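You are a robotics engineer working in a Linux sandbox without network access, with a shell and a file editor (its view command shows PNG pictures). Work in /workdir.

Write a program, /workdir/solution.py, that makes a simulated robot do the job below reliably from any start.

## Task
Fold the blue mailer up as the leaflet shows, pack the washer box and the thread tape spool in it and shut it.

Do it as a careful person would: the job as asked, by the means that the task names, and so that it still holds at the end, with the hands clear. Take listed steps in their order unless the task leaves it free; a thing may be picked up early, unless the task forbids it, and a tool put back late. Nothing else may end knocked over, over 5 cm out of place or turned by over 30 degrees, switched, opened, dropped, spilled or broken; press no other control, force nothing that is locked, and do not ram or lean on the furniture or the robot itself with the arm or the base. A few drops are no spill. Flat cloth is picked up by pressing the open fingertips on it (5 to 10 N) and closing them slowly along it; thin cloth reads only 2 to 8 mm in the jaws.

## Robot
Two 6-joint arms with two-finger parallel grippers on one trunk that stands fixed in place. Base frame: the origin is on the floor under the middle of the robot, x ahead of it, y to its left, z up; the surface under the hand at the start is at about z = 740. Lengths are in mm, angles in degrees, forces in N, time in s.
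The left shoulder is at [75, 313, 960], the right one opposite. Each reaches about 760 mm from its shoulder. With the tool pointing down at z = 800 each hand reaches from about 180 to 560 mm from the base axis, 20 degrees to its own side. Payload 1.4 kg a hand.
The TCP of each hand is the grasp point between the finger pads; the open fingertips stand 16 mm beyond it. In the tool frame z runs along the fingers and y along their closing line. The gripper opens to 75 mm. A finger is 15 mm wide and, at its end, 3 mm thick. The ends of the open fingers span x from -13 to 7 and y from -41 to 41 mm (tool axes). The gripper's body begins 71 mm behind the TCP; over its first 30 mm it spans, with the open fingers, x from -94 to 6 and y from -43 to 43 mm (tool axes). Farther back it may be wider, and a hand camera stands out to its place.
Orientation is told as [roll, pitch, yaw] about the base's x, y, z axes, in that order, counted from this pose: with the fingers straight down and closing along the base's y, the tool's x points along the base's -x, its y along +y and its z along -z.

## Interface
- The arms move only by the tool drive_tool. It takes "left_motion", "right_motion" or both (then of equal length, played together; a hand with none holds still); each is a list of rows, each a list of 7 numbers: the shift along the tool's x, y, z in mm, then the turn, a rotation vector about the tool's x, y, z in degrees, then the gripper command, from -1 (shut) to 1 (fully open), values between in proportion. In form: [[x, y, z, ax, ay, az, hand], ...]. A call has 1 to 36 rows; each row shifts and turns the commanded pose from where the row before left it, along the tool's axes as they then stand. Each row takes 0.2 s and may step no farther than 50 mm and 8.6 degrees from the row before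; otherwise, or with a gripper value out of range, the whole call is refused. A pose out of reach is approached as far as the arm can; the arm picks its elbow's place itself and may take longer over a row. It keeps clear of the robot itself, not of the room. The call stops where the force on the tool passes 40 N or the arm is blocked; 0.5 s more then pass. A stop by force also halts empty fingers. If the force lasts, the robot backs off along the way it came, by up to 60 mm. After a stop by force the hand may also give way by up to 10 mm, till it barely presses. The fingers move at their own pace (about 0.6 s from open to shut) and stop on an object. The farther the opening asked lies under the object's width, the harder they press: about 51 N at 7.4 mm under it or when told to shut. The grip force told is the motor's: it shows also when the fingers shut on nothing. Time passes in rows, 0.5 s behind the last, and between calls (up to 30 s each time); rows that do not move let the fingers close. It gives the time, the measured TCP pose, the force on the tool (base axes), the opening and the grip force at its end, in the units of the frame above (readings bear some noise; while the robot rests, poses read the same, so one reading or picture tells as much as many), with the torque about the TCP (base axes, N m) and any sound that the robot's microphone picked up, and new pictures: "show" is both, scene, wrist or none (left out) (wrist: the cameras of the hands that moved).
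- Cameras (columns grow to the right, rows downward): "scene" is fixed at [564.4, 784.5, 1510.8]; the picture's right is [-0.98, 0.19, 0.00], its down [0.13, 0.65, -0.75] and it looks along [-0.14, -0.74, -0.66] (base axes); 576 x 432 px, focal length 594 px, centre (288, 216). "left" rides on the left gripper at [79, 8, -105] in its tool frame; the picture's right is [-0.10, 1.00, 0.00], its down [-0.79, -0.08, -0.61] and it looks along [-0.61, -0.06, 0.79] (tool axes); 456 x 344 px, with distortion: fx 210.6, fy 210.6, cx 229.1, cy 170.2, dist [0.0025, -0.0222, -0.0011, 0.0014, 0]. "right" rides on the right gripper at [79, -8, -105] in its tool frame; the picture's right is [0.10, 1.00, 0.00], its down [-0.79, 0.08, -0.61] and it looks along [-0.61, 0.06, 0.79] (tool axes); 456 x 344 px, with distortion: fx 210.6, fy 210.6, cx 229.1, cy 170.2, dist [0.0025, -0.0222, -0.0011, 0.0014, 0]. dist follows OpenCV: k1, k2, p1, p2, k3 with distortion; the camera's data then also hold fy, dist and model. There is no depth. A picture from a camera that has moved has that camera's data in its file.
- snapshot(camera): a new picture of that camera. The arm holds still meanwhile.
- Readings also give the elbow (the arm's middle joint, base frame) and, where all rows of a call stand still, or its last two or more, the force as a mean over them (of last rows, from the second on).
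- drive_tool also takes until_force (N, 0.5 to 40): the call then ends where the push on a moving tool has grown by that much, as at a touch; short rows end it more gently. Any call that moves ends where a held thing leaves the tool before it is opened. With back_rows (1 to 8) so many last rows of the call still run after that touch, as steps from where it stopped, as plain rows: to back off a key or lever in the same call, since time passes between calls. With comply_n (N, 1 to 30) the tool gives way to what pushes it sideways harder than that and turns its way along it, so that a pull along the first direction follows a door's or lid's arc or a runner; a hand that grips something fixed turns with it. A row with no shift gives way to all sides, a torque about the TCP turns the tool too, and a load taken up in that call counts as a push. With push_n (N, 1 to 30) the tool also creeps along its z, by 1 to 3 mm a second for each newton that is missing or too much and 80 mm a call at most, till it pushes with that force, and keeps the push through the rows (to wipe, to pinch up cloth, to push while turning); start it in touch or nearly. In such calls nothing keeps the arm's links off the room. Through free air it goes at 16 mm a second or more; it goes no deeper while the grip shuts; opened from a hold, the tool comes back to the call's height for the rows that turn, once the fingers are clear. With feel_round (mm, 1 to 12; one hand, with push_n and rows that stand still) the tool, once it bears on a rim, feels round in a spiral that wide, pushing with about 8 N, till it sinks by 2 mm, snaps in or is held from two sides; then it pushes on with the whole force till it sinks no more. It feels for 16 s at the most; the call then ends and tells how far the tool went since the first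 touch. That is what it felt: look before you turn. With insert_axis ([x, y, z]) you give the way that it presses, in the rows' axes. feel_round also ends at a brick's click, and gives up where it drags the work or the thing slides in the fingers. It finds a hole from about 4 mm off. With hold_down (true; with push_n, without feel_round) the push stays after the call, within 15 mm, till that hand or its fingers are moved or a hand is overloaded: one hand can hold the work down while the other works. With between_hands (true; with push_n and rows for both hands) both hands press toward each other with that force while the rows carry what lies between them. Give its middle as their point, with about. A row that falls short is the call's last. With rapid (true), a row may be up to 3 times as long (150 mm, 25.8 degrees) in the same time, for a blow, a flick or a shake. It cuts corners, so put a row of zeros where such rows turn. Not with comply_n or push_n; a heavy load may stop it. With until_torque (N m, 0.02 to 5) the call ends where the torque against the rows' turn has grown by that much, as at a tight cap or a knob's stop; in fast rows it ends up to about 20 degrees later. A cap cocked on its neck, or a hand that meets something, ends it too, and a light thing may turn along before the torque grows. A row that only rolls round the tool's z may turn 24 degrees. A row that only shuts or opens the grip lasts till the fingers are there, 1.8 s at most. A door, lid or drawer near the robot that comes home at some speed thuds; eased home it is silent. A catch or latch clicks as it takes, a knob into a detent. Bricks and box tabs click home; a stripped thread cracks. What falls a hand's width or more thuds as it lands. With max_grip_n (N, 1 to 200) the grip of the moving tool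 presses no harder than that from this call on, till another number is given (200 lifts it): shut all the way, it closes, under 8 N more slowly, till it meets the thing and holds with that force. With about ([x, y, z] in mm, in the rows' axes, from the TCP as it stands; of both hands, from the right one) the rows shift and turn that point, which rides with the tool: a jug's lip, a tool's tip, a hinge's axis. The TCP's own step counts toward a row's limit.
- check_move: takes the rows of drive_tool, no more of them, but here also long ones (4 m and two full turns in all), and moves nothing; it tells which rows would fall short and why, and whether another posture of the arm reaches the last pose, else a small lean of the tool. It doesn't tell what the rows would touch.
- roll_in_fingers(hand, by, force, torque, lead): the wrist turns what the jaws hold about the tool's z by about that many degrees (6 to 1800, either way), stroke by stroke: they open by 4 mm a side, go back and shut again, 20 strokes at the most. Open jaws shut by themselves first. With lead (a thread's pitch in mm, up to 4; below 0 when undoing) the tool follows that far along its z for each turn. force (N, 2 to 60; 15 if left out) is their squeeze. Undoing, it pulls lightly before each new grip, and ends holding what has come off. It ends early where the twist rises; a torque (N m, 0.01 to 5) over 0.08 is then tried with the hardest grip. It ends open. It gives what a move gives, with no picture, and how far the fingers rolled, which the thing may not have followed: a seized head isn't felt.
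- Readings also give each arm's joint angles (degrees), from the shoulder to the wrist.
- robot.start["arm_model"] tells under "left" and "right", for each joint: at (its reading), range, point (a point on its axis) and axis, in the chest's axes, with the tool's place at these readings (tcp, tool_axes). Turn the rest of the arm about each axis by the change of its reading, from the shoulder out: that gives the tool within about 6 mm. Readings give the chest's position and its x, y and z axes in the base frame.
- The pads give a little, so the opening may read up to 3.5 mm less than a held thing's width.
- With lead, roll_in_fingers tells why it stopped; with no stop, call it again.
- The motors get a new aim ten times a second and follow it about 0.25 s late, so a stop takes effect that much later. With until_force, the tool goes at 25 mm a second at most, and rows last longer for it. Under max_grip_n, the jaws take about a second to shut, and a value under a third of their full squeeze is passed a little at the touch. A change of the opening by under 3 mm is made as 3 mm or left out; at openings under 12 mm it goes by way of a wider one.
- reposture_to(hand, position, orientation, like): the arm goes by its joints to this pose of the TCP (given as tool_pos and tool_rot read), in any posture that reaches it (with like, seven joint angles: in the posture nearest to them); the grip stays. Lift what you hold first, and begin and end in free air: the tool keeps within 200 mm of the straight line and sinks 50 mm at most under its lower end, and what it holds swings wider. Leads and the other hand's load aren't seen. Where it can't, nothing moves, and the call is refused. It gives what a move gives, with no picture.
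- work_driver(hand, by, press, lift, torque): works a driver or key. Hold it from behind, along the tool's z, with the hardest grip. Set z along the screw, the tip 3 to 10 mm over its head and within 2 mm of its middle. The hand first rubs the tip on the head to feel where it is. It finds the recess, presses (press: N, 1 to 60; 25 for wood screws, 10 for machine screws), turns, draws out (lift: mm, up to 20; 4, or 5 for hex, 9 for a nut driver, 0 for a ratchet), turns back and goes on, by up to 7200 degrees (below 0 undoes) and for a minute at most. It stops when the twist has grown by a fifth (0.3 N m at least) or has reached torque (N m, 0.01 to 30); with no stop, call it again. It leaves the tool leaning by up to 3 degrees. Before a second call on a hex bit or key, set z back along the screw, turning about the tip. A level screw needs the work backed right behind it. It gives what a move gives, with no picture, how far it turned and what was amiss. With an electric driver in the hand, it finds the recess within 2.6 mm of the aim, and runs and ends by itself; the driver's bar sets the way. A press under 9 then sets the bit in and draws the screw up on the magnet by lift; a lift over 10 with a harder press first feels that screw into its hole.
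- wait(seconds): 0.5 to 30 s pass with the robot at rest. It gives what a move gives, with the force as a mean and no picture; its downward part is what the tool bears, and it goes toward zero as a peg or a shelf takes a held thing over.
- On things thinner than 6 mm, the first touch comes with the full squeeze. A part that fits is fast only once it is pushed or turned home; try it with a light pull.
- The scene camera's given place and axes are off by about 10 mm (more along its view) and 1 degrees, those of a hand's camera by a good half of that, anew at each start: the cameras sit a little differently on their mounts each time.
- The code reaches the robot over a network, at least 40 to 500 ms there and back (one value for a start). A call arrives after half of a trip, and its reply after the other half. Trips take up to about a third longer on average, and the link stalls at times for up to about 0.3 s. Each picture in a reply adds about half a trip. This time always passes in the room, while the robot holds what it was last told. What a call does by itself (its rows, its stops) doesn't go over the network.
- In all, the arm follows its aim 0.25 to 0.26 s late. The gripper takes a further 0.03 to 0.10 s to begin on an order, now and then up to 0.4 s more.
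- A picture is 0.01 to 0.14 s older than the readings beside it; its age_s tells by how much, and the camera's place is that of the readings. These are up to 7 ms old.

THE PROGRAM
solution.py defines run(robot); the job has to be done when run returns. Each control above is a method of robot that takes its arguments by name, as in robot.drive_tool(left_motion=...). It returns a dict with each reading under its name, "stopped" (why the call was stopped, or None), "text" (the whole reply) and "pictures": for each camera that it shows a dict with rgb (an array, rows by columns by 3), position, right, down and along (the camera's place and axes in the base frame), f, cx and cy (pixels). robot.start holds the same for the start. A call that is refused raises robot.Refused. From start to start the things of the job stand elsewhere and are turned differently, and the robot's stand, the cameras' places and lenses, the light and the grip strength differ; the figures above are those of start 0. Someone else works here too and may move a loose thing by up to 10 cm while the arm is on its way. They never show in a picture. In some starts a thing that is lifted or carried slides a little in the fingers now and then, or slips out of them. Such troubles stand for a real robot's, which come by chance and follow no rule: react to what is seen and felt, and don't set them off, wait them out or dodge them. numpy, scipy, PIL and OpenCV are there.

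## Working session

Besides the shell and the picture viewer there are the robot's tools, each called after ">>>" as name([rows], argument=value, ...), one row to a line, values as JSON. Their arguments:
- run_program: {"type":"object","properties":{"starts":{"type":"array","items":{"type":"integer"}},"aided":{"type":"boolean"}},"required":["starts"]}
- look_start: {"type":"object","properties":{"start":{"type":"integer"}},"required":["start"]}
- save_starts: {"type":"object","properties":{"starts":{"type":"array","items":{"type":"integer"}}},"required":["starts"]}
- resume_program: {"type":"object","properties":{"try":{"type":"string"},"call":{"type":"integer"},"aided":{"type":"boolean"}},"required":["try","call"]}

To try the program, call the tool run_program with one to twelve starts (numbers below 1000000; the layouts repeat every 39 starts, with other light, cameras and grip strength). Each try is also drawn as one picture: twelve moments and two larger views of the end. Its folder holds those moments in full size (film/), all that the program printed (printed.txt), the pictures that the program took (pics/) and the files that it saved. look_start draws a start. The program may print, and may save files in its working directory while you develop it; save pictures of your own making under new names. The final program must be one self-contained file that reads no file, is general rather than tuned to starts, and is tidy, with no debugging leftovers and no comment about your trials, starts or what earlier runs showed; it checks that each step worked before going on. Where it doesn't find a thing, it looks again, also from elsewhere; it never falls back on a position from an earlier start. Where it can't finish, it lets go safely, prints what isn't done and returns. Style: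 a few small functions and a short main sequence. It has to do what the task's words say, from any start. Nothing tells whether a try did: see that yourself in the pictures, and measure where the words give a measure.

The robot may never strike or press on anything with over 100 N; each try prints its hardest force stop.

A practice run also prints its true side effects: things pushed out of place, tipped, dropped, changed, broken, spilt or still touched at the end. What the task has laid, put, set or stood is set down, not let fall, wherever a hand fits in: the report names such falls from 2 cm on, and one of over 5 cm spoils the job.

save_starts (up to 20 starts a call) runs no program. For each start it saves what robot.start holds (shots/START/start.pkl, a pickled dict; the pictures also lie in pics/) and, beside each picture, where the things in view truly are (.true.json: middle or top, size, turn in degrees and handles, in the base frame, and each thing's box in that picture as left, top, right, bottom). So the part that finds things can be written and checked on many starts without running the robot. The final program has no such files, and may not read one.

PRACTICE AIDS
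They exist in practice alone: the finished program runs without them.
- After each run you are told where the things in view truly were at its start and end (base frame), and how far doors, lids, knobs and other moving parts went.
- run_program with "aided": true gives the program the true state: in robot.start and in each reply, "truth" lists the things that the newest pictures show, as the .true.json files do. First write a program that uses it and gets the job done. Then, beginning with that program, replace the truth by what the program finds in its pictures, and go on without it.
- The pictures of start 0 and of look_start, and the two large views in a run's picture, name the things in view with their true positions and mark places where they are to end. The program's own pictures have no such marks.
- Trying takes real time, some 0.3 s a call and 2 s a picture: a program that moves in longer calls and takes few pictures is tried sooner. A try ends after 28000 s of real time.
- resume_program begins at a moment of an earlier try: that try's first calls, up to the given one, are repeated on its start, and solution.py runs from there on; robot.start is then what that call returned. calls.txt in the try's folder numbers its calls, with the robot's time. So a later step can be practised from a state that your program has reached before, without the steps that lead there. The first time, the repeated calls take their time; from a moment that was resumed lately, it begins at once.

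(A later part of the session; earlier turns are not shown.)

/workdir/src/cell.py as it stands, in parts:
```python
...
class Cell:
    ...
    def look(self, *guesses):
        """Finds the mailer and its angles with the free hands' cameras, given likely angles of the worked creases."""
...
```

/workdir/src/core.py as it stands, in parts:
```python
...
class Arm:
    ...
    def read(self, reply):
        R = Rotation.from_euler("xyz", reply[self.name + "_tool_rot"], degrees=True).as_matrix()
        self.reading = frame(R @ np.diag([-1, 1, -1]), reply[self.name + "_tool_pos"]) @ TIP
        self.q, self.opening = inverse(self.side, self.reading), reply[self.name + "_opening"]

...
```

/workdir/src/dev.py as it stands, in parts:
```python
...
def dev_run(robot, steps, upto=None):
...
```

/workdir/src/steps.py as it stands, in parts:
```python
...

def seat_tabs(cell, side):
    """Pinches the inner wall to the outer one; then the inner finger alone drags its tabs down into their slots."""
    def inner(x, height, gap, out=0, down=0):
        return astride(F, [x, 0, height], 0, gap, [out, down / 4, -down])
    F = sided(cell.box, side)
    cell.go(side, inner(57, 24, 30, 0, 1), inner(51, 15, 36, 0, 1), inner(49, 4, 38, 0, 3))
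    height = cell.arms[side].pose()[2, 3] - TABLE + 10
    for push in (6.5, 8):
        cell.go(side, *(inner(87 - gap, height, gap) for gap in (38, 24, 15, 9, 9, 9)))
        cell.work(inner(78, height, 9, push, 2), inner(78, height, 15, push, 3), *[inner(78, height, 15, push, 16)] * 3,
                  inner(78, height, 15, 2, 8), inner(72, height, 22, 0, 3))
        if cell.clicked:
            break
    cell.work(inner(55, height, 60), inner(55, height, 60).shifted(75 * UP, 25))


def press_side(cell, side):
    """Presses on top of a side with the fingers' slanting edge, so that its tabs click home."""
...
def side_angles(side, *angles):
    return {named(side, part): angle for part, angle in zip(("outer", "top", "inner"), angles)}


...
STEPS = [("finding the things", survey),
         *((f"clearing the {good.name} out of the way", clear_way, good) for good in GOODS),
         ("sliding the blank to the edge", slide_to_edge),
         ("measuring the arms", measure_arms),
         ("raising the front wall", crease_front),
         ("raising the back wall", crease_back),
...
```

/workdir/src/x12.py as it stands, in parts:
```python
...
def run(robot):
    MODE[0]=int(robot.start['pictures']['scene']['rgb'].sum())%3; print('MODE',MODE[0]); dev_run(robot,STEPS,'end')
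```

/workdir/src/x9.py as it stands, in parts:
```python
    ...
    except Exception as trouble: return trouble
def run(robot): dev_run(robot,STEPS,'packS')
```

```bash
cd /workdir/src; sed -n 520,932p steps.py
```

```text
    return aim(pose @ hinge([0, 0, 9], [1, 0, 0], slope), [-tilt / 14, 0, 2 + 6 * sin(tilt)], tilted(tilt),
               [1, 0, 0], gap, force=[0, 0, -force], pace=pace)


def beside_lid(box):
    """The left hand on its way round the lid's wing."""
    return grasp(box @ frame(turn(UP, -90), [-215, 80, 135]), TILTS[0], pace=40)


def choose_grasp(cell, good, pose, mailer, tilts):
    """How easily the good can be taken at this pose beside the mailer's points, and by which pose, tilt and slope."""
    def ease(option):
        taking = grasp(*option)
        over, poses = taking.backed(100).pose, [taking.pose, taking.shifted(LIFT * UP).pose]
        poses += [frame(p=share * (gate - over[:3, 3])) @ over for share in (0, .3, .6)]
        reach, room = min(leeway(-1, each) for each in poses[:3]), min(clearance(each, points) for each in poses)
        return min(reach, 3 * reach, room / 2 - 4, 14) - abs(option[2]) / 3
    gate = beside_lid(cell.bench).pose[:3, 3]
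    points = np.vstack([mailer[mailer[:, 2] > TABLE + 10], *other_goods(cell, good), np.zeros(3)])
    poses = [yawed(pose, heading) for heading in range(0, 360, 20 if good.round else 180)]
    best = max(product(poses, tilts, (0,) if good.round else (0, -10, 10)), key=ease)
    return ease(best), best


def seek(cell, good, views):
    """Finds the good in these views or, failing that, from elsewhere. Notes the other good too if it shows."""
    for stand in (*STANDS, None):
        found = {each: find_good(views, each, cell.table, cell.box @ panel_frames(cell.angles)) for each in GOODS}
        cell.goods.update({each: pose for each, pose in found.items() if pose is not None})
        if found[good] is not None:
            return
        check(stand is not None, f"the {good.name} isn't to be seen")
        cell.go(-1, cell.arms[-1].aim.shifted(max(TABLE + 200 - cell.arms[-1].pose()[2, 3], 0) * UP))
        views = cell.tour(frame(p=50 * UP) @ stand, SURVEY)
        cell.rest({1: []})


def toward_left_arm(point):
    return unit((shoulder(-1) - point) * [1, 1, 0])


def within_reach(cell, good, mailer, tilts):
    """The good's pose if it can be taken there, or else the best one on its way to the left arm."""
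    def ease(way):
        return min(choose_grasp(cell, good, frame(p=way * near) @ pose, mailer, tilts)[0], 6) - way / 20
    pose = cell.goods[good]
    near = toward_left_arm(pose[:3, 3])
    if ease(0) > 1:
        return pose
    ways = [way for way in range(30, 181, 30) if cell.table.room_at(pose[:3, 3] + way * near) > 40]
    return frame(p=max([0, *ways], key=ease) * near) @ pose


def draw_near(cell, good, pose):
    """Slides the good to this pose, with a fingertip on top of it."""
    def tip(point, height, force=0, pace=15):
        return aim(np.eye(4), point + (good.height + height) * UP, UP + 1.1 * near, np.cross(near, UP),
                   force=force * (near / 2 - UP), pace=pace)
    start, end = cell.goods[good][:3, 3], pose[:3, 3]
    near, cell.goods[good] = toward_left_arm(start), pose
    cell.go(-1, tip(start + 30 * near, 60, pace=35), tip(start, 12), tip(start, -3, 3), tip(end, -3, 3),
            tip(end - 5 * near, 0), tip(end, 50))


def reach_over(cell, good, tilts):
    """Brings the open left hand over the good, and again while a look shows it to lie elsewhere. Gives the grasp."""
    arm, mailer = cell.arms[-1], rim_points(cell.box, cell.angles)
    for looks in range(6):
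        pose = within_reach(cell, good, mailer, tilts)
        if looks and norm(pose - cell.goods[good]) > 1:
            draw_near(cell, good, pose)
        _, hold = choose_grasp(cell, good, pose, mailer, tilts)
        over = grasp(*hold).backed(100, 40)
        if looks and arm.opening > 70 and norm(over.pose[:3, 3] - arm.pose()[:3, 3]) < 60:
            break
        cell.go(-1, over.shifted(60 * UP, 40), over)
        seek(cell, good, [cell.view(-1)])
    return hold


def pick(cell, good, tilts):
    """Takes the good with the left hand, after a last look from close by, and lifts it a little. Gives the tilt."""
    pose, tilt, slope = reach_over(cell, good, tilts)
    cell.go(-1, *(grasp(pose, tilt, slope).backed(distance) for distance in (100, 45)))
    if (seen := find_good([cell.view(-1)], good, cell.table, cell.box @ panel_frames(cell.angles))) is not None:
        *shift, yaw = place(inv(pose) @ seen)
        check(norm(shift) < 30 and (good.round or abs(sin(yaw)) < .3), f"the {good.name} has moved")
        pose = frame(pose[:3, :3], seen[:3, 3])
    around, closed = grasp(pose, tilt, slope, force=1, pace=5), grasp(pose, tilt, slope, gap=0)
    cell.go(-1, around.backed(38, 10), around.backed(14, 10), around)
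    cell.go(-1, grasp(pose, tilt, slope, gap=0, force=1), closed, closed, closed,
            grasp(pose, tilt, gap=0).shifted(LIFT * UP, 15), max_grip_n=25)
    check(holds(cell, good), f"the {good.name} wasn't caught")
    return tilt


def holds(cell, good):
    return -6 < cell.arms[-1].opening - good.width < 4


def carry(cell, good, tilt, *poses):
    cell.go(-1, *(grasp(pose, tilt, gap=0, pace=25) for pose in poses))
    check(holds(cell, good), f"the {good.name} has slipped out")


def put(cell, good, tilt, pose):
    """Sets the good down at this pose and lets go."""
    cell.go(-1, grasp(frame(p=12 * UP) @ pose, tilt, gap=0, pace=12), grasp(pose, tilt, gap=0, force=1.5, pace=4))
    check(holds(cell, good), f"the {good.name} has slipped out")
    free = grasp(pose, tilt, gap=good.width + 7)
    cell.go(-1, free, free, free.backed(20, 10), free.backed(45), free.backed(45).shifted(60 * UP), max_grip_n=200)


def swept_points(cell):
    """The points that the blank passes on its way to the edge and on to the bench, those where the hands work,
    and those that will lie behind the lid."""
    lays = [cell.box, *route(cell.box, cell.edge_pose, cell.turning)]
    carried = [flat(*each) for each in np.linspace(place(cell.edge_pose), place(yawed(cell.bench, 24)), 6)]
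    carried += [yawed(cell.bench, yaw) for yaw in (12, 0, -10)]
    hands = apply(cell.bench, list(product(range(-280, 281, 40), range(-100, 121, 44), [0])))
    rims = [rim_points(each, {}) for each in lays] + [rim_points(each, {"back": 45}) for each in carried]
    return np.vstack([hands, *rims, apply(cell.bench, [[-80, y, 0] for y in range(120, 401, 20)])])


def clear_way(cell, good):
    """Moves the good aside if it lies in the blank's way or couldn't be packed from where it is."""
    def suits(pose, margin):
        return (norm((swept - pose[:3, 3])[:, :2], axis=1).min() > 45 + 2 * margin
                and choose_grasp(cell, good, pose, folded, TILTS)[0] > margin)
    swept, folded = swept_points(cell), rim_points(cell.bench, FOLDED)
    if cell.goods[good] is None:
        seek(cell, good, [])
    if suits(cell.goods[good], 3):
        return
    spots = GRID[::5, ::5][(cell.table.room[::5, ::5] > 55) & (norm(GRID[::5, ::5] - shoulder(-1), axis=2) < 720)]
    poses = [flat(*spot[:2], np.degrees(np.arctan2(*toward_left_arm(spot)[1::-1])))
             for spot in sorted(spots, key=lambda spot: norm(spot - cell.goods[good][:3, 3]))
             if all(norm(spot - other.mean(0)) > 95 for other in other_goods(cell, good))]
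    pose = next((pose for margin in (8, 3, 0) for pose in poses if suits(pose, margin)), None)
    check(pose is not None, f"there is no room for the {good.name}")
    tilt = pick(cell, good, [tilt for tilt in (18, *TILTS) if leeway(-1, grasp(pose, tilt).pose) > 0] or TILTS)
    carry(cell, good, tilt, frame(p=LIFT * UP) @ pose)
    put(cell, good, tilt, pose)
    cell.goods[good] = pose


def carry_in(cell, good):
    """Carries the good round the lid's wing and over the left side, and sets it on the floor's free half."""
    def at(*point):
        return cell.box @ frame(turn(UP, -90), point)
    back_to_bench(cell)
    cell.go(-1, beside_lid(cell.box))
    tilt = pick(cell, good, TILTS)
    start = apply(inv(cell.box), cell.goods[good][:3, 3])
    carry(cell, good, tilt, at(-205, np.clip(start[1], 0, 110), LIFT), at(-205, -5, LIFT))
    cell.look()
    x, y = 31 * cell.free_half, tilt - 29
    carry(cell, good, tilt, at(-150, -5, 72), at(x, -5, 72), at(x, y, 62))
    put(cell, good, tilt, at(x, y, 3))
    cell.rest({-1: [cell.arms[-1].aim.shifted(-130 * cell.box[:3, 0] - 20 * cell.box[:3, 1])]})


def pack(cell, good):
    """Puts the good in the box, unless it has slipped into it already."""
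    spot = find_inside(cell.look(), good, cell.box) if cell.tries else None
    if spot is None:
        carry_in(cell, good)
        spot = find_inside(cell.look(), good, cell.box)
    check(spot is not None, f"the {good.name} isn't in the box")
    cell.goods[good], cell.free_half = None, -1 if spot[0] > 0 else 1


# ---------------------------------------------------------------- the lid

LID_CREASE = np.array([0, HALF_DEPTH, HEIGHT + THICK / 2])


def lidded(box, side, lean):
    """The lid's frame, like a wall's, at this lean from the vertical."""
    return walled(box @ frame(p=HEIGHT * UP), side, 1, 90 + lean)


def flapped(box, side, lean, bend):
    return lidded(box, side, lean) @ frame(turn([-1, 0, 0], bend), LID_DEPTH * UP)


def lean_of_lid(cell):
    return cell.angles["back"] + cell.angles["lid"] - 90


def take_lid(cell, side):
    """One hand holds the box by the lid, from the side, across the wing that is still flat."""
    def grip(lean, gap=0, press=0):
        return aim(lidded(cell.box, side, lean), [59, 0, 28], tilted(65), -UP, gap, force=[0, 0, -press])
    if cell.holder != side:
        around = grip(lean_of_lid(cell), 56)
        cell.go(side, around.backed(125, 40), around, around.opened(0), grip(0, press=3), grip(0, press=3))
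        check(pinches_card(cell, side), "the lid wasn't caught")
        cell.angles["lid"] = 90 - cell.angles["back"]
        cell.hold(side)
        cell.look()


def take_flap(cell, side):
    """One hand holds the box by the folded flap."""
    F = flapped(cell.box, side, lean_of_lid(cell), cell.angles["flap"])
    around = aim(F, [44, 0, 22], tilted(45), [1, 0, 0], 40)
    pressed = Aim(around.pose, 0, np.r_[-5 * UP, 0, 0, 0], around.pace)
    cell.go(side, around.backed(70, 40), around, around.opened(0), pressed, pressed)
    check(pinches_card(cell, side), "the flap wasn't caught")
    cell.hold(side)
    cell.look()


def fold_wing(cell, side):
    """One finger sweeps the wing inward; the other gets behind the lid, and both squeeze the wing on."""
    def sweep(angle, gap=0, force=0, clear=0, out=31):
        normal = np.array([-sin(angle), cos(angle), 0])
        point = [77 + out * cos(angle), out * sin(angle), np.interp(angle, [90, 150], [48, 38])]
        point = point - (clear + np.interp(angle, [0, 80, 100], [5.5, 4.5, 1.5])) * normal
        wrist = tilted(65) + [0, np.interp(angle, [0, 60, 95, 135], [.14, .25, .25, .05]), 0]
        return aim(lidded(cell.box, side, lean_of_lid(cell)), point, wrist, -UP, gap, [0, -1, 0],
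                   force * np.clip(1 - rest / (angle + 1), 0, 1) * normal * [1, angle < 100, 0], pace=14)
    wing = named(side, "wing")
    rest = cell.angles[wing]
    before, after = sweep(0, clear=14, out=35), sweep(85, 42, clear=6, out=26)
    cell.work(before.backed(50, 40), before, sweep(20, 0, .9, out=35), sweep(40, 0, 1.7, out=35))
    cell.work(sweep(60, 0, 2.4, out=33), sweep(78, 46, 3.1))
    cell.work(sweep(95, 46, 3.5), sweep(115, 39, 3.2), sweep(135, 28, 2.1))
    cell.work(sweep(150, 19), sweep(160, 14))
    cell.wait(6)
    cell.work(sweep(150, 17, out=26), sweep(130, 26, 1, out=26), sweep(110, 36, out=26), after, after.backed(45))
    cell.rest({side: []})
    cell.look({wing: 92})
    check(cell.angles[wing] > 86, "a wing doesn't stay in")


def fold_first_wing(cell):
    back_to_bench(cell)
    take_lid(cell, -1)
    fold_wing(cell, 1)


def poke_flap(cell, angle, force=0, clear=0, pace=10):
    """The right hand's closed fingertips behind the flap, which is bent by this angle."""
    normal, out = np.array([0, cos(angle), -sin(angle)]), np.interp(angle, [50, 100], [44, 37])
    point = [25, out * sin(angle), LID_DEPTH + out * cos(angle)] - (5 + clear) * normal
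    wrist = tilted(np.interp(angle, [0, 90], [36, 24])) + [0, .12, 0]
    return aim(lidded(cell.box, 1, lean_of_lid(cell)), point, wrist, [1, 0, 0],
               force=force * np.array([0, cos(angle - 18), -sin(angle - 18)]), pace=pace)


def push_flap_over(cell):
    """Pushes the flap on in small steps, the harder the more the fingertips lag."""
    reached, force = 10, 3
    for _ in range(14):
        goal = min(reached + 15, 104)
        cell.work(poke_flap(cell, goal, force))
        _, ahead, up = apply(inv(lidded(cell.box, 1, lean_of_lid(cell))), cell.arms[1].pose()[:3, 3])
        reached = np.degrees(np.arctan2(ahead, up - LID_DEPTH)) + 7
        force = np.clip(force + (goal - reached) / 8, 3, 10)
        if reached > 100:
            return


def fold_flap(cell):
    """Pokes the flap over, only so far that it still springs against the front wall when shut."""
    take_lid(cell, -1)
    before = poke_flap(cell, 0, clear=16, pace=20)
    cell.work(before.backed(55, 40), before, poke_flap(cell, 10, 1.5))
    push_flap_over(cell)
    cell.wait(4)
    after = poke_flap(cell, 55, clear=8)
    cell.work(poke_flap(cell, 80, 2), after, after.backed(50))
    cell.rest({1: []})
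    cell.look({"flap": 62})
    check(cell.angles["flap"] > 45, "the flap doesn't stay bent")


def fold_second_wing(cell):
    if cell.holder:
        let_go(cell, -1, 125, 36)
        cell.look()
    take_flap(cell, 1)
    fold_wing(cell, -1)
    let_go(cell, 1, gap=36)
    cell.look()


def straddle(box, lean, bend, force, loose=0):
    """The right hand astride the crease between lid and flap, with a finger on each."""
    front = apply(flapped(np.eye(4), 1, lean, bend), [0, -1.5, 33])
    gap = apply(lidded(np.eye(4), 1, lean), [0, -1.5, (front[2] - 60) / cos(lean)])[1] - front[1]
    return aim(box, front, tilted(np.interp(lean, [0, 26], [32, 12])), [1, 0, 0], gap + loose, [0, 1, 0],
               [0, -force / 10, -force], pace=12)


def wedged(cell):
    """The lid's lean and the flap's bend, as the places of the fingertips on them tell."""
    arm = cell.arms[1]
    tips = apply(inv(cell.box) @ arm.pose(), [[3, s * arm.opening / 2, 0] for s in (1, -1)]) - LID_CREASE
    front, rear = sorted(tips, key=lambda tip: tip[1])
    lean = np.degrees(np.arctan2(-rear[1], rear[2])) + 1
    _, back, up = turn([1, 0, 0], -lean) @ front
    return lean, np.degrees(np.arctan2(-back, up - LID_DEPTH)) + 5


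def tighten_wedge(cell, least):
    """Squeezes the flap toward the lid till it will pass behind the front wall, but not till it loses its spring."""
    for _ in range(4):
        (lean, bend), here = wedged(cell), cell.arms[1].aim
        check(cell.angles["flap"] > 97 and abs(lean - lean_of_lid(cell)) < 9, "the flap has slipped from the fingers")
        if bend > least:
            return
        cell.go(1, Aim(here.pose, here.gap - max(3, (least + 5 - bend) / 2.5), here.load, 4))
        cell.look({"lid": cell.angles["lid"], "flap": 116})
    raise Trouble("the flap doesn't bend far enough")


def tuck_flap(cell):
    """Wedges flap and lid between the fingers, and turns the hand about the lid's crease till the flap is in."""
    def at(lean, *grip):
        return straddle(cell.box @ hinge(LID_CREASE, [1, 0, 0], rest * (1 - lean / 48)), lean, *grip)
    rest = max(lean_of_lid(cell) - 3, 0)
    over = at(0, cell.angles["flap"], 0, 14)
    cell.go(1, over.shifted(cell.box[:3, :3] @ [60, -30, 40], 40), over.backed(20, 25), over, at(6, 85, 2.2, 14),
            at(11, 100, 3.6, 10), at(16, 102, 4), at(26, 116, 4.7))
    cell.look({"lid": 24 + rest / 2, "flap": 110})
    for lean, least in ((46, 116), (72, 113)):
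        tighten_wedge(cell, least)
        here, crease = cell.arms[1].aim, apply(cell.box, LID_CREASE)
        cell.go(1, *(Aim(hinge(crease, cell.box[:3, 0], angle) @ here.pose, here.gap, here.load, 12)
                     for angle in np.linspace(0, lean - lean_of_lid(cell), 4)[1:]))
        cell.look({"lid": lean, "flap": 120})
    check(lean_of_lid(cell) > 64 and cell.angles["flap"] > 95, "the flap hasn't gone in")


def shut(cell):
    """Tucks the flap in, presses the lid home and looks at it from low down."""
    def on_lid(lean, force=0, lift=0):
        point = apply(lidded(np.eye(4), 1, lean), [0, -1.5 - lift, 72])
        return aim(cell.box, point, [.15, .05, 1], [1, 0, 0], 66, [0, -1, 0], [0, 0, -force], [-33 * force, 0, 0], 12)
    if cell.tries:
        cell.look(*({"lid": lean, "flap": 80} for lean in (15, 45, 80)))
    if lean_of_lid(cell) < 64:
        tuck_flap(cell)
    else:
        cell.go(1, on_lid(73, lift=40))
    cell.go(1, on_lid(73, 4))
    cell.go(1, on_lid(82, 5.5), on_lid(90, 7), on_lid(91, 9))
    cell.wait(12)
    cell.rest({1: [on_lid(90, 3), on_lid(90, lift=10), on_lid(90, lift=60)]})
    cell.go(1, aim(cell.box, [200, -40, 40], [.85, -.1, .5], [0, -1, 0], pace=30))
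    cell.angles["flap"] = 88
    cell.look({"lid": 90})
    cell.rest({1: []})
    check(lean_of_lid(cell) > 85, "the lid doesn't stay shut")


# ---------------------------------------------------------------- the job

def get_clear(cell, side):
    """Lets go of what this hand holds, of a good only on the ground, and takes the hand back."""
    arm = cell.arms[side]
    here = arm.aim.opened(arm.aim.gap)
    if here.gap == 0 and arm.opening > 35:
        here = here.shifted((TABLE + 14 - here.pose[2, 3]) * UP, 10)
    slack = here.opened(min(arm.opening + 24, 75))
    if cell.bench is not None and norm(arm.pose() - home(cell.bench, side).pose) > 20:
        cell.go(side, here, slack, slack, slack.backed(60, 20), slack.backed(60).shifted(50 * UP), max_grip_n=200)
        cell.rest({side: []})


def attempt(cell, step, *args):
    """Tries a step up to four times, with a new look after each mishap. Gives what went wrong at last, or None."""
    for cell.tries in range(4):
        try:
            if cell.tries and cell.bench is not None:
                cell.look()
            step(cell, *args)
            return None
        except Exception as trouble:
            mishap = trouble
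        cell.hold(None)
        for side in (1, -1) * 2:
            with suppress(Trouble, cell.robot.Refused):
                get_clear(cell, side)
    return mishap


STEPS = [("finding the things", survey),
         *((f"clearing the {good.name} out of the way", clear_way, good) for good in GOODS),
         ("sliding the blank to the edge", slide_to_edge),
         ("measuring the arms", measure_arms),
         ("raising the front wall", crease_front),
         ("raising the back wall", crease_back),
         *((f"folding in the {named(side, WALL[wall])} ear", fold_ear, side, wall)
           for side, wall in product((1, -1), (-1, 1))),
         *((f"locking the {named(side, 'side')}", fold_side, side) for side in (-1, 1)),
         *((f"packing the {good.name}", pack, good) for good in GOODS),
         ("folding the right wing", fold_first_wing),
         ("folding the flap", fold_flap),
         ("folding the left wing", fold_second_wing),
         ("shutting the lid", shut)]


def run(robot):
    cell = Cell(robot)
    for index, (name, *step) in enumerate(STEPS):
        if mishap := attempt(cell, *step):
            print(f"Gave up {name}: {mishap}. Not done: {', '.join(name for name, *_ in STEPS[index:])}.")
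            return
    print("The mailer is folded, packed and shut.")
```

```bash
cd /workdir/src; cat cell.py; grep -n "class Aim" -A42 core.py
```

```text
# ---------------------------------------------------------------- the robot at work

class Trouble(Exception):
    """A step has gone wrong."""


def check(condition, otherwise):
    if not condition:
        raise Trouble(otherwise)


def sided(box, side):
    """The mailer's frame, mirrored so that x points to this side."""
    return box @ np.diag([side, 1, 1, 1])


def home(box, side):
    """Where a hand waits beside the mailer, and sees all of it."""
    return aim(sided(box, side), [190, -50, 150], [.62, -.2, .75], [0, -1, 0], 75, pace=40)


class Cell:
    """The robot, and what it knows of the table and the things on it."""

    def __init__(self, robot):
        self.robot, self.arms = robot, {side: Arm(side, robot.start) for side in NAME}
        self.angles, self.goods, self.sights, self.lays = dict.fromkeys(PANELS, 0), {}, [], []
        self.clicked, self.tries, self.free_half = False, 0, 1
        self.box = self.table = self.bench = self.edge_pose = self.turning = self.holder = self.grip = self.held = None

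    def listen(self, reply):
        self.clicked |= "click" in str(reply.get("heard"))
        return reply

    def take_in(self, reply):
        self.listen(reply)
        for arm in self.arms.values():
            arm.read(reply)
        if self.holder:
            self.box = flat(*place(self.arms[self.holder].pose() @ self.grip))

    def play(self, legs, options):
        """Drives the arms along legs, each an aim for either or both. Gives those left over if a call ends early."""
        rows, owners, held = {side: [] for side in legs[0]}, [], {side: arm.aim for side, arm in self.arms.items()}
        for index, leg in enumerate(legs):
            owners += [index] * max(self.arms[side].count(each) for side, each in leg.items())
            for side, each in leg.items():
                rows[side] += self.arms[side].rows(each, owners.count(index))
        for first in range(0, len(owners), 36):
            motions = {NAME[side] + "_motion": each[first:first + 36] for side, each in rows.items()}
            reply = self.robot.drive_tool(**motions, **options)
            self.take_in(reply)
            stop, row = reply["stopped"], re.search(r"(?:stopped in|the arm can:) row (\d+)", reply["text"])
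            if stop or row:
                legs = legs[owners[first + (int(row[1]) - 1 if row else 0)]:]
                legs = [{**held, **leg} for leg in legs] if stop else legs
                for side, each in legs[0].items():
                    self.arms[side].restart(each.gap)
                check(not stop or "left the tool" in stop, stop)
                near = all(norm(self.arms[side].pose() - each.pose) < 15 for side, each in legs[0].items())
                return legs[1:] if near and not stop else legs
        return []

    def move(self, ways, **options):
        """Takes the hands through their lists of aims, in step with each other."""
        count = max(map(len, ways.values()))
        legs = [{side: way[min(i, len(way) - 1)] for side, way in ways.items()} for i in range(count)]
        for _ in range(7):
            legs, options = self.play(legs, options), {}
            if not legs:
                return
        raise Trouble("a hand can't get to its place")

    def go(self, side, *aims, **options):
        self.move({side: aims}, **options)

    def rest(self, ways):
        """Takes the hands along these ways to their waiting places."""
        self.move({side: [*way, home(self.bench, side)] for side, way in ways.items()})
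        for side in ways:
            self.arms[side].restart(75, self.arms[side].lead)

    def wait(self, seconds):
        self.take_in(self.robot.wait(seconds=seconds))

    def hold(self, side):
        """From now on the mailer goes with this hand, or with none."""
        self.holder = side
        if side:
            self.grip, self.held = inv(self.arms[side].pose()) @ self.box, self.arms[side].aim

    def work(self, *aims):
        """Moves the free hand while the holding one bears up against its push."""
        def braced(each):
            point, level = each.pose[:3, 3], each.load[:3] * [1, 1, 0]
            _, back, up = apply(inv(self.box), point)
            lever = self.box[:3, 1] * (back - HALF_DEPTH) * (up > 80)
            torque = np.cross(point - self.held.pose[:3, 3], level) + np.cross(lever, each.load[:3] - level)
            return Aim(self.held.pose, self.held.gap, self.held.load - np.r_[level, torque], each.pace)
        self.move({-self.holder: aims, self.holder: [braced(each) for each in aims]})

    def view(self, side):
        time.sleep(.3)      # a picture is older than its readings, so the arm has to have come to rest
        reply = self.listen(self.robot.snapshot(camera=NAME[side]))
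        return View(self.arms[side], self.arms[-side], reply["pictures"][NAME[side]])

    def tour(self, F, stations):
        """Both hands' views from these stations, each a point and the directions of wrist and camera."""
        views = []
        for station in stations:
            self.move({side: [aim(F @ np.diag([side, 1, 1, 1]), *station, 75, pace=45)] for side in NAME})
            views += [self.view(side) for side in NAME]
        return views

    def see_blank(self, views):
        """Finds the flat blank in these views, and learns the arms' errors from all that has been seen of it."""
        pose = search_mailer(views, self.box, {}, ())[0]
        self.sights.append([sight(view, pose) for view in views])
        self.lays = calibrate(self.arms, self.sights, self.lays + [pose])
        self.box, self.table = self.lays[-1], Table([view for view, *_ in self.sights[0]], self.lays[0])

    def look(self, *guesses):
        """Finds the mailer and its angles with the free hands' cameras, given likely angles of the worked creases."""
        views, worked = [self.view(side) for side in NAME if side != self.holder], guesses[0] if guesses else {}
        found = [search_mailer(views, self.box, {**self.angles, **guess}, worked) for guess in guesses or [{}]]
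        pose, angles, _ = min(found, key=lambda each: each[2])
        doubts = {crease: 3 for crease in PANELS if crease != "floor"} | dict.fromkeys(worked, 15)
        self.box, self.angles = fit_mailer(views, pose, angles, doubts)
        self.hold(self.holder)
        return views
186:class Aim:
187-    """Where the fingertips are to be, how far open, and the force and torque (N mm) that they are to exert."""
188-
189-    def __init__(self, pose, gap, load=np.zeros(6), pace=30):
190-        self.pose, self.gap, self.load, self.pace = pose, gap, load, pace
191-
192-    def shifted(self, by, pace=35):
193-        return Aim(frame(p=by) @ self.pose, self.gap, pace=pace)
194-
195-    def backed(self, distance, pace=35):
196-        return self.shifted(-distance * self.pose[:3, 2], pace)
197-
198-    def opened(self, gap):
199-        return Aim(self.pose, gap, pace=self.pace)
200-
201-
202-def aim(F, point, wrist, camera, gap=0, other=None, force=(0, 0, 0), torque=(0, 0, 0), pace=20):
203-    """An aim told in the frame F, which may be mirrored, by the directions in which wrist and camera lie.
204-    The point is between the fingertips or, given the direction of the other finger, at one of them."""
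205-    A = F[:3, :3]
206-    R, point = pointing(-A @ wrist, A @ camera), apply(F, point)
207-    if other is not None:
208-        point = point + R[:, 1] * np.sign(R[:, 1] @ A @ other) * gap / 2
209-    return Aim(frame(R, point), gap, np.r_[A @ force, np.linalg.det(A) * A @ torque], pace)
210-
211-
212-class Arm:
213-    """Turns aims into rows, making up for the joints' misreading, friction and softness."""
214-
215-    def __init__(self, side, reply):
216-        self.side, self.name, self.errors, self.lead, self.cast = side, NAME[side], np.zeros(15), np.zeros(6), .31
217-        self.read(reply)
218-        self.restart(min(self.opening, 75))
219-        self.mount = self.told_mount = inv(self.reading) @ camera_frame(reply["pictures"][self.name])
220-
221-    def read(self, reply):
222-        R = Rotation.from_euler("xyz", reply[self.name + "_tool_rot"], degrees=True).as_matrix()
223-        self.reading = frame(R @ np.diag([-1, 1, -1]), reply[self.name + "_tool_pos"]) @ TIP
224-        self.q, self.opening = inverse(self.side, self.reading), reply[self.name + "_opening"]
225-
226-    def restart(self, gap, lead=0):
227-        """Goes on from where the arm is, which is commanded to be so far ahead."""
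228-        self.command, self.wanted, self.aim = forward(self.side, self.q + lead)[0], self.q, Aim(self.pose(), gap)
```

```bash
cd /workdir/src; mkdir -p ../tmp/bak98; cp core.py model.py vision.py cell.py steps.py ../tmp/bak98/
python3 - <<'E'
s=open('steps.py').read()
s=s.replace("""    seat_tabs(cell, side)
    press_side(cell, side)
""","""    seat_tabs(cell, side)
    if sprung and cell.clicked:     # a sprung side pushes the box away while the holding hand changes its grip
        cell.look(side_angles(side, 90, 80, 100))
    press_side(cell, side)
""")
open('steps.py','w').write(s)
x=open('x12.py').read()
x=x.replace("MODE[0]=int(robot.start['pictures']['scene']['rgb'].sum())%3;","MODE[0]=2;").replace("dev_run(robot,STEPS,'end')","dev_run(robot,STEPS,'packS')")
open('x13.py','w').write(x)
E
grep -n "def dev_run" -A32 dev.py; ./mk.sh x13.py; python3 t9.py | tail -3
```

```text
85:def dev_run(robot, steps, upto=None):
86-    first = None
87-    if robot.start['time_s'] > 1:
88-        fs = sorted(glob.glob('/workdir/runs/*/sig_*.npy'))[::-1]; f = min(fs, key=lambda f: norm(np.load(f) - sig(robot.start)).round(0))
89-        d = load(f.replace('sig_', 'st_').replace('.npy', '.pkl')); cell = d['cell']; cell.robot = Spy(robot, d['n'], d['true']); cell.__dict__.setdefault('clicked', False); first = d['name']
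90-        log('resumed', f, norm(np.load(f) - sig(robot.start)))
91-    else: cell = Cell(Spy(robot))
92-    for name, step, *args in steps:
93-        if first and name != first: continue
94-        first = None; r = cell.robot
95-        if r.lastn:
96-            key = '%03d_%s' % (r.lastn, name.replace(' ', '-')); dump(dict(cell=cell, n=r.lastn, name=name, true=r.true), 'st_%s.pkl' % key); np.save('sig_%s.npy' % key, sig(r.last))
97-        if name == upto: break
98-        log('== %s (call %d)' % (name, r.lastn))
99-        try: DO(cell, step, *args)
100-        except Exception as e:
101-            log('FAILED', name, traceback.format_exc(limit=-3) if not isinstance(e, Trouble) else e); print('FAILED', name, e)
102-            r.fresh = set(); [cell.view(s) for s in NAME]; log('       ', truth_line(cell)); break
103-    log('end', cell.robot.last['time_s'], 'cpu %.0f' % time.process_time())
104-def DO(cell, step, *args):
105-    def logged(cell, *a):
106-        try: step(cell, *a)
107-        except Exception as e: log('TROUBLE', step.__name__, e); print('TROUBLE', step.__name__, e); raise
108-    m = attempt(cell, logged, *args)
109-    if m: raise m
110-SPLIT = ()
111-def splitting(f):
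112-    def g(c, ways, **k):
113-        who = caller()
114-        if who.split(':')[0] not in SPLIT and who not in SPLIT: return f(c, ways, **k)
115-        for i in range(max(map(len, ways.values()))):
116-            f(c, {s: [w[min(i, len(w) - 1)]] for s, w in ways.items()}, **k); k = {}
117-            c.robot.fresh = set(); ims = [c.robot.snapshot(camera='scene')['pictures']['scene']['rgb']] + [c.robot.snapshot(camera=NAME[s])['pictures'][NAME[s]]['rgb'] for s in (-1, 1)]
   begin_roll:469 r [74.  0. 73.]  tip:Rt=0 tip:Ri=0 fing:Rt=0 fing:Ri=0 tip:Rfe=3
   begin_roll:469 r [69.  0. 64.]  tip:Ri=0 tip:Rfe=2 fing:Rt=3 fing:Ri=0
   tuck_flap:853 r [ -0. -31.  69.] [ 56.  23. 138. -19. 124. -44.] 7
```

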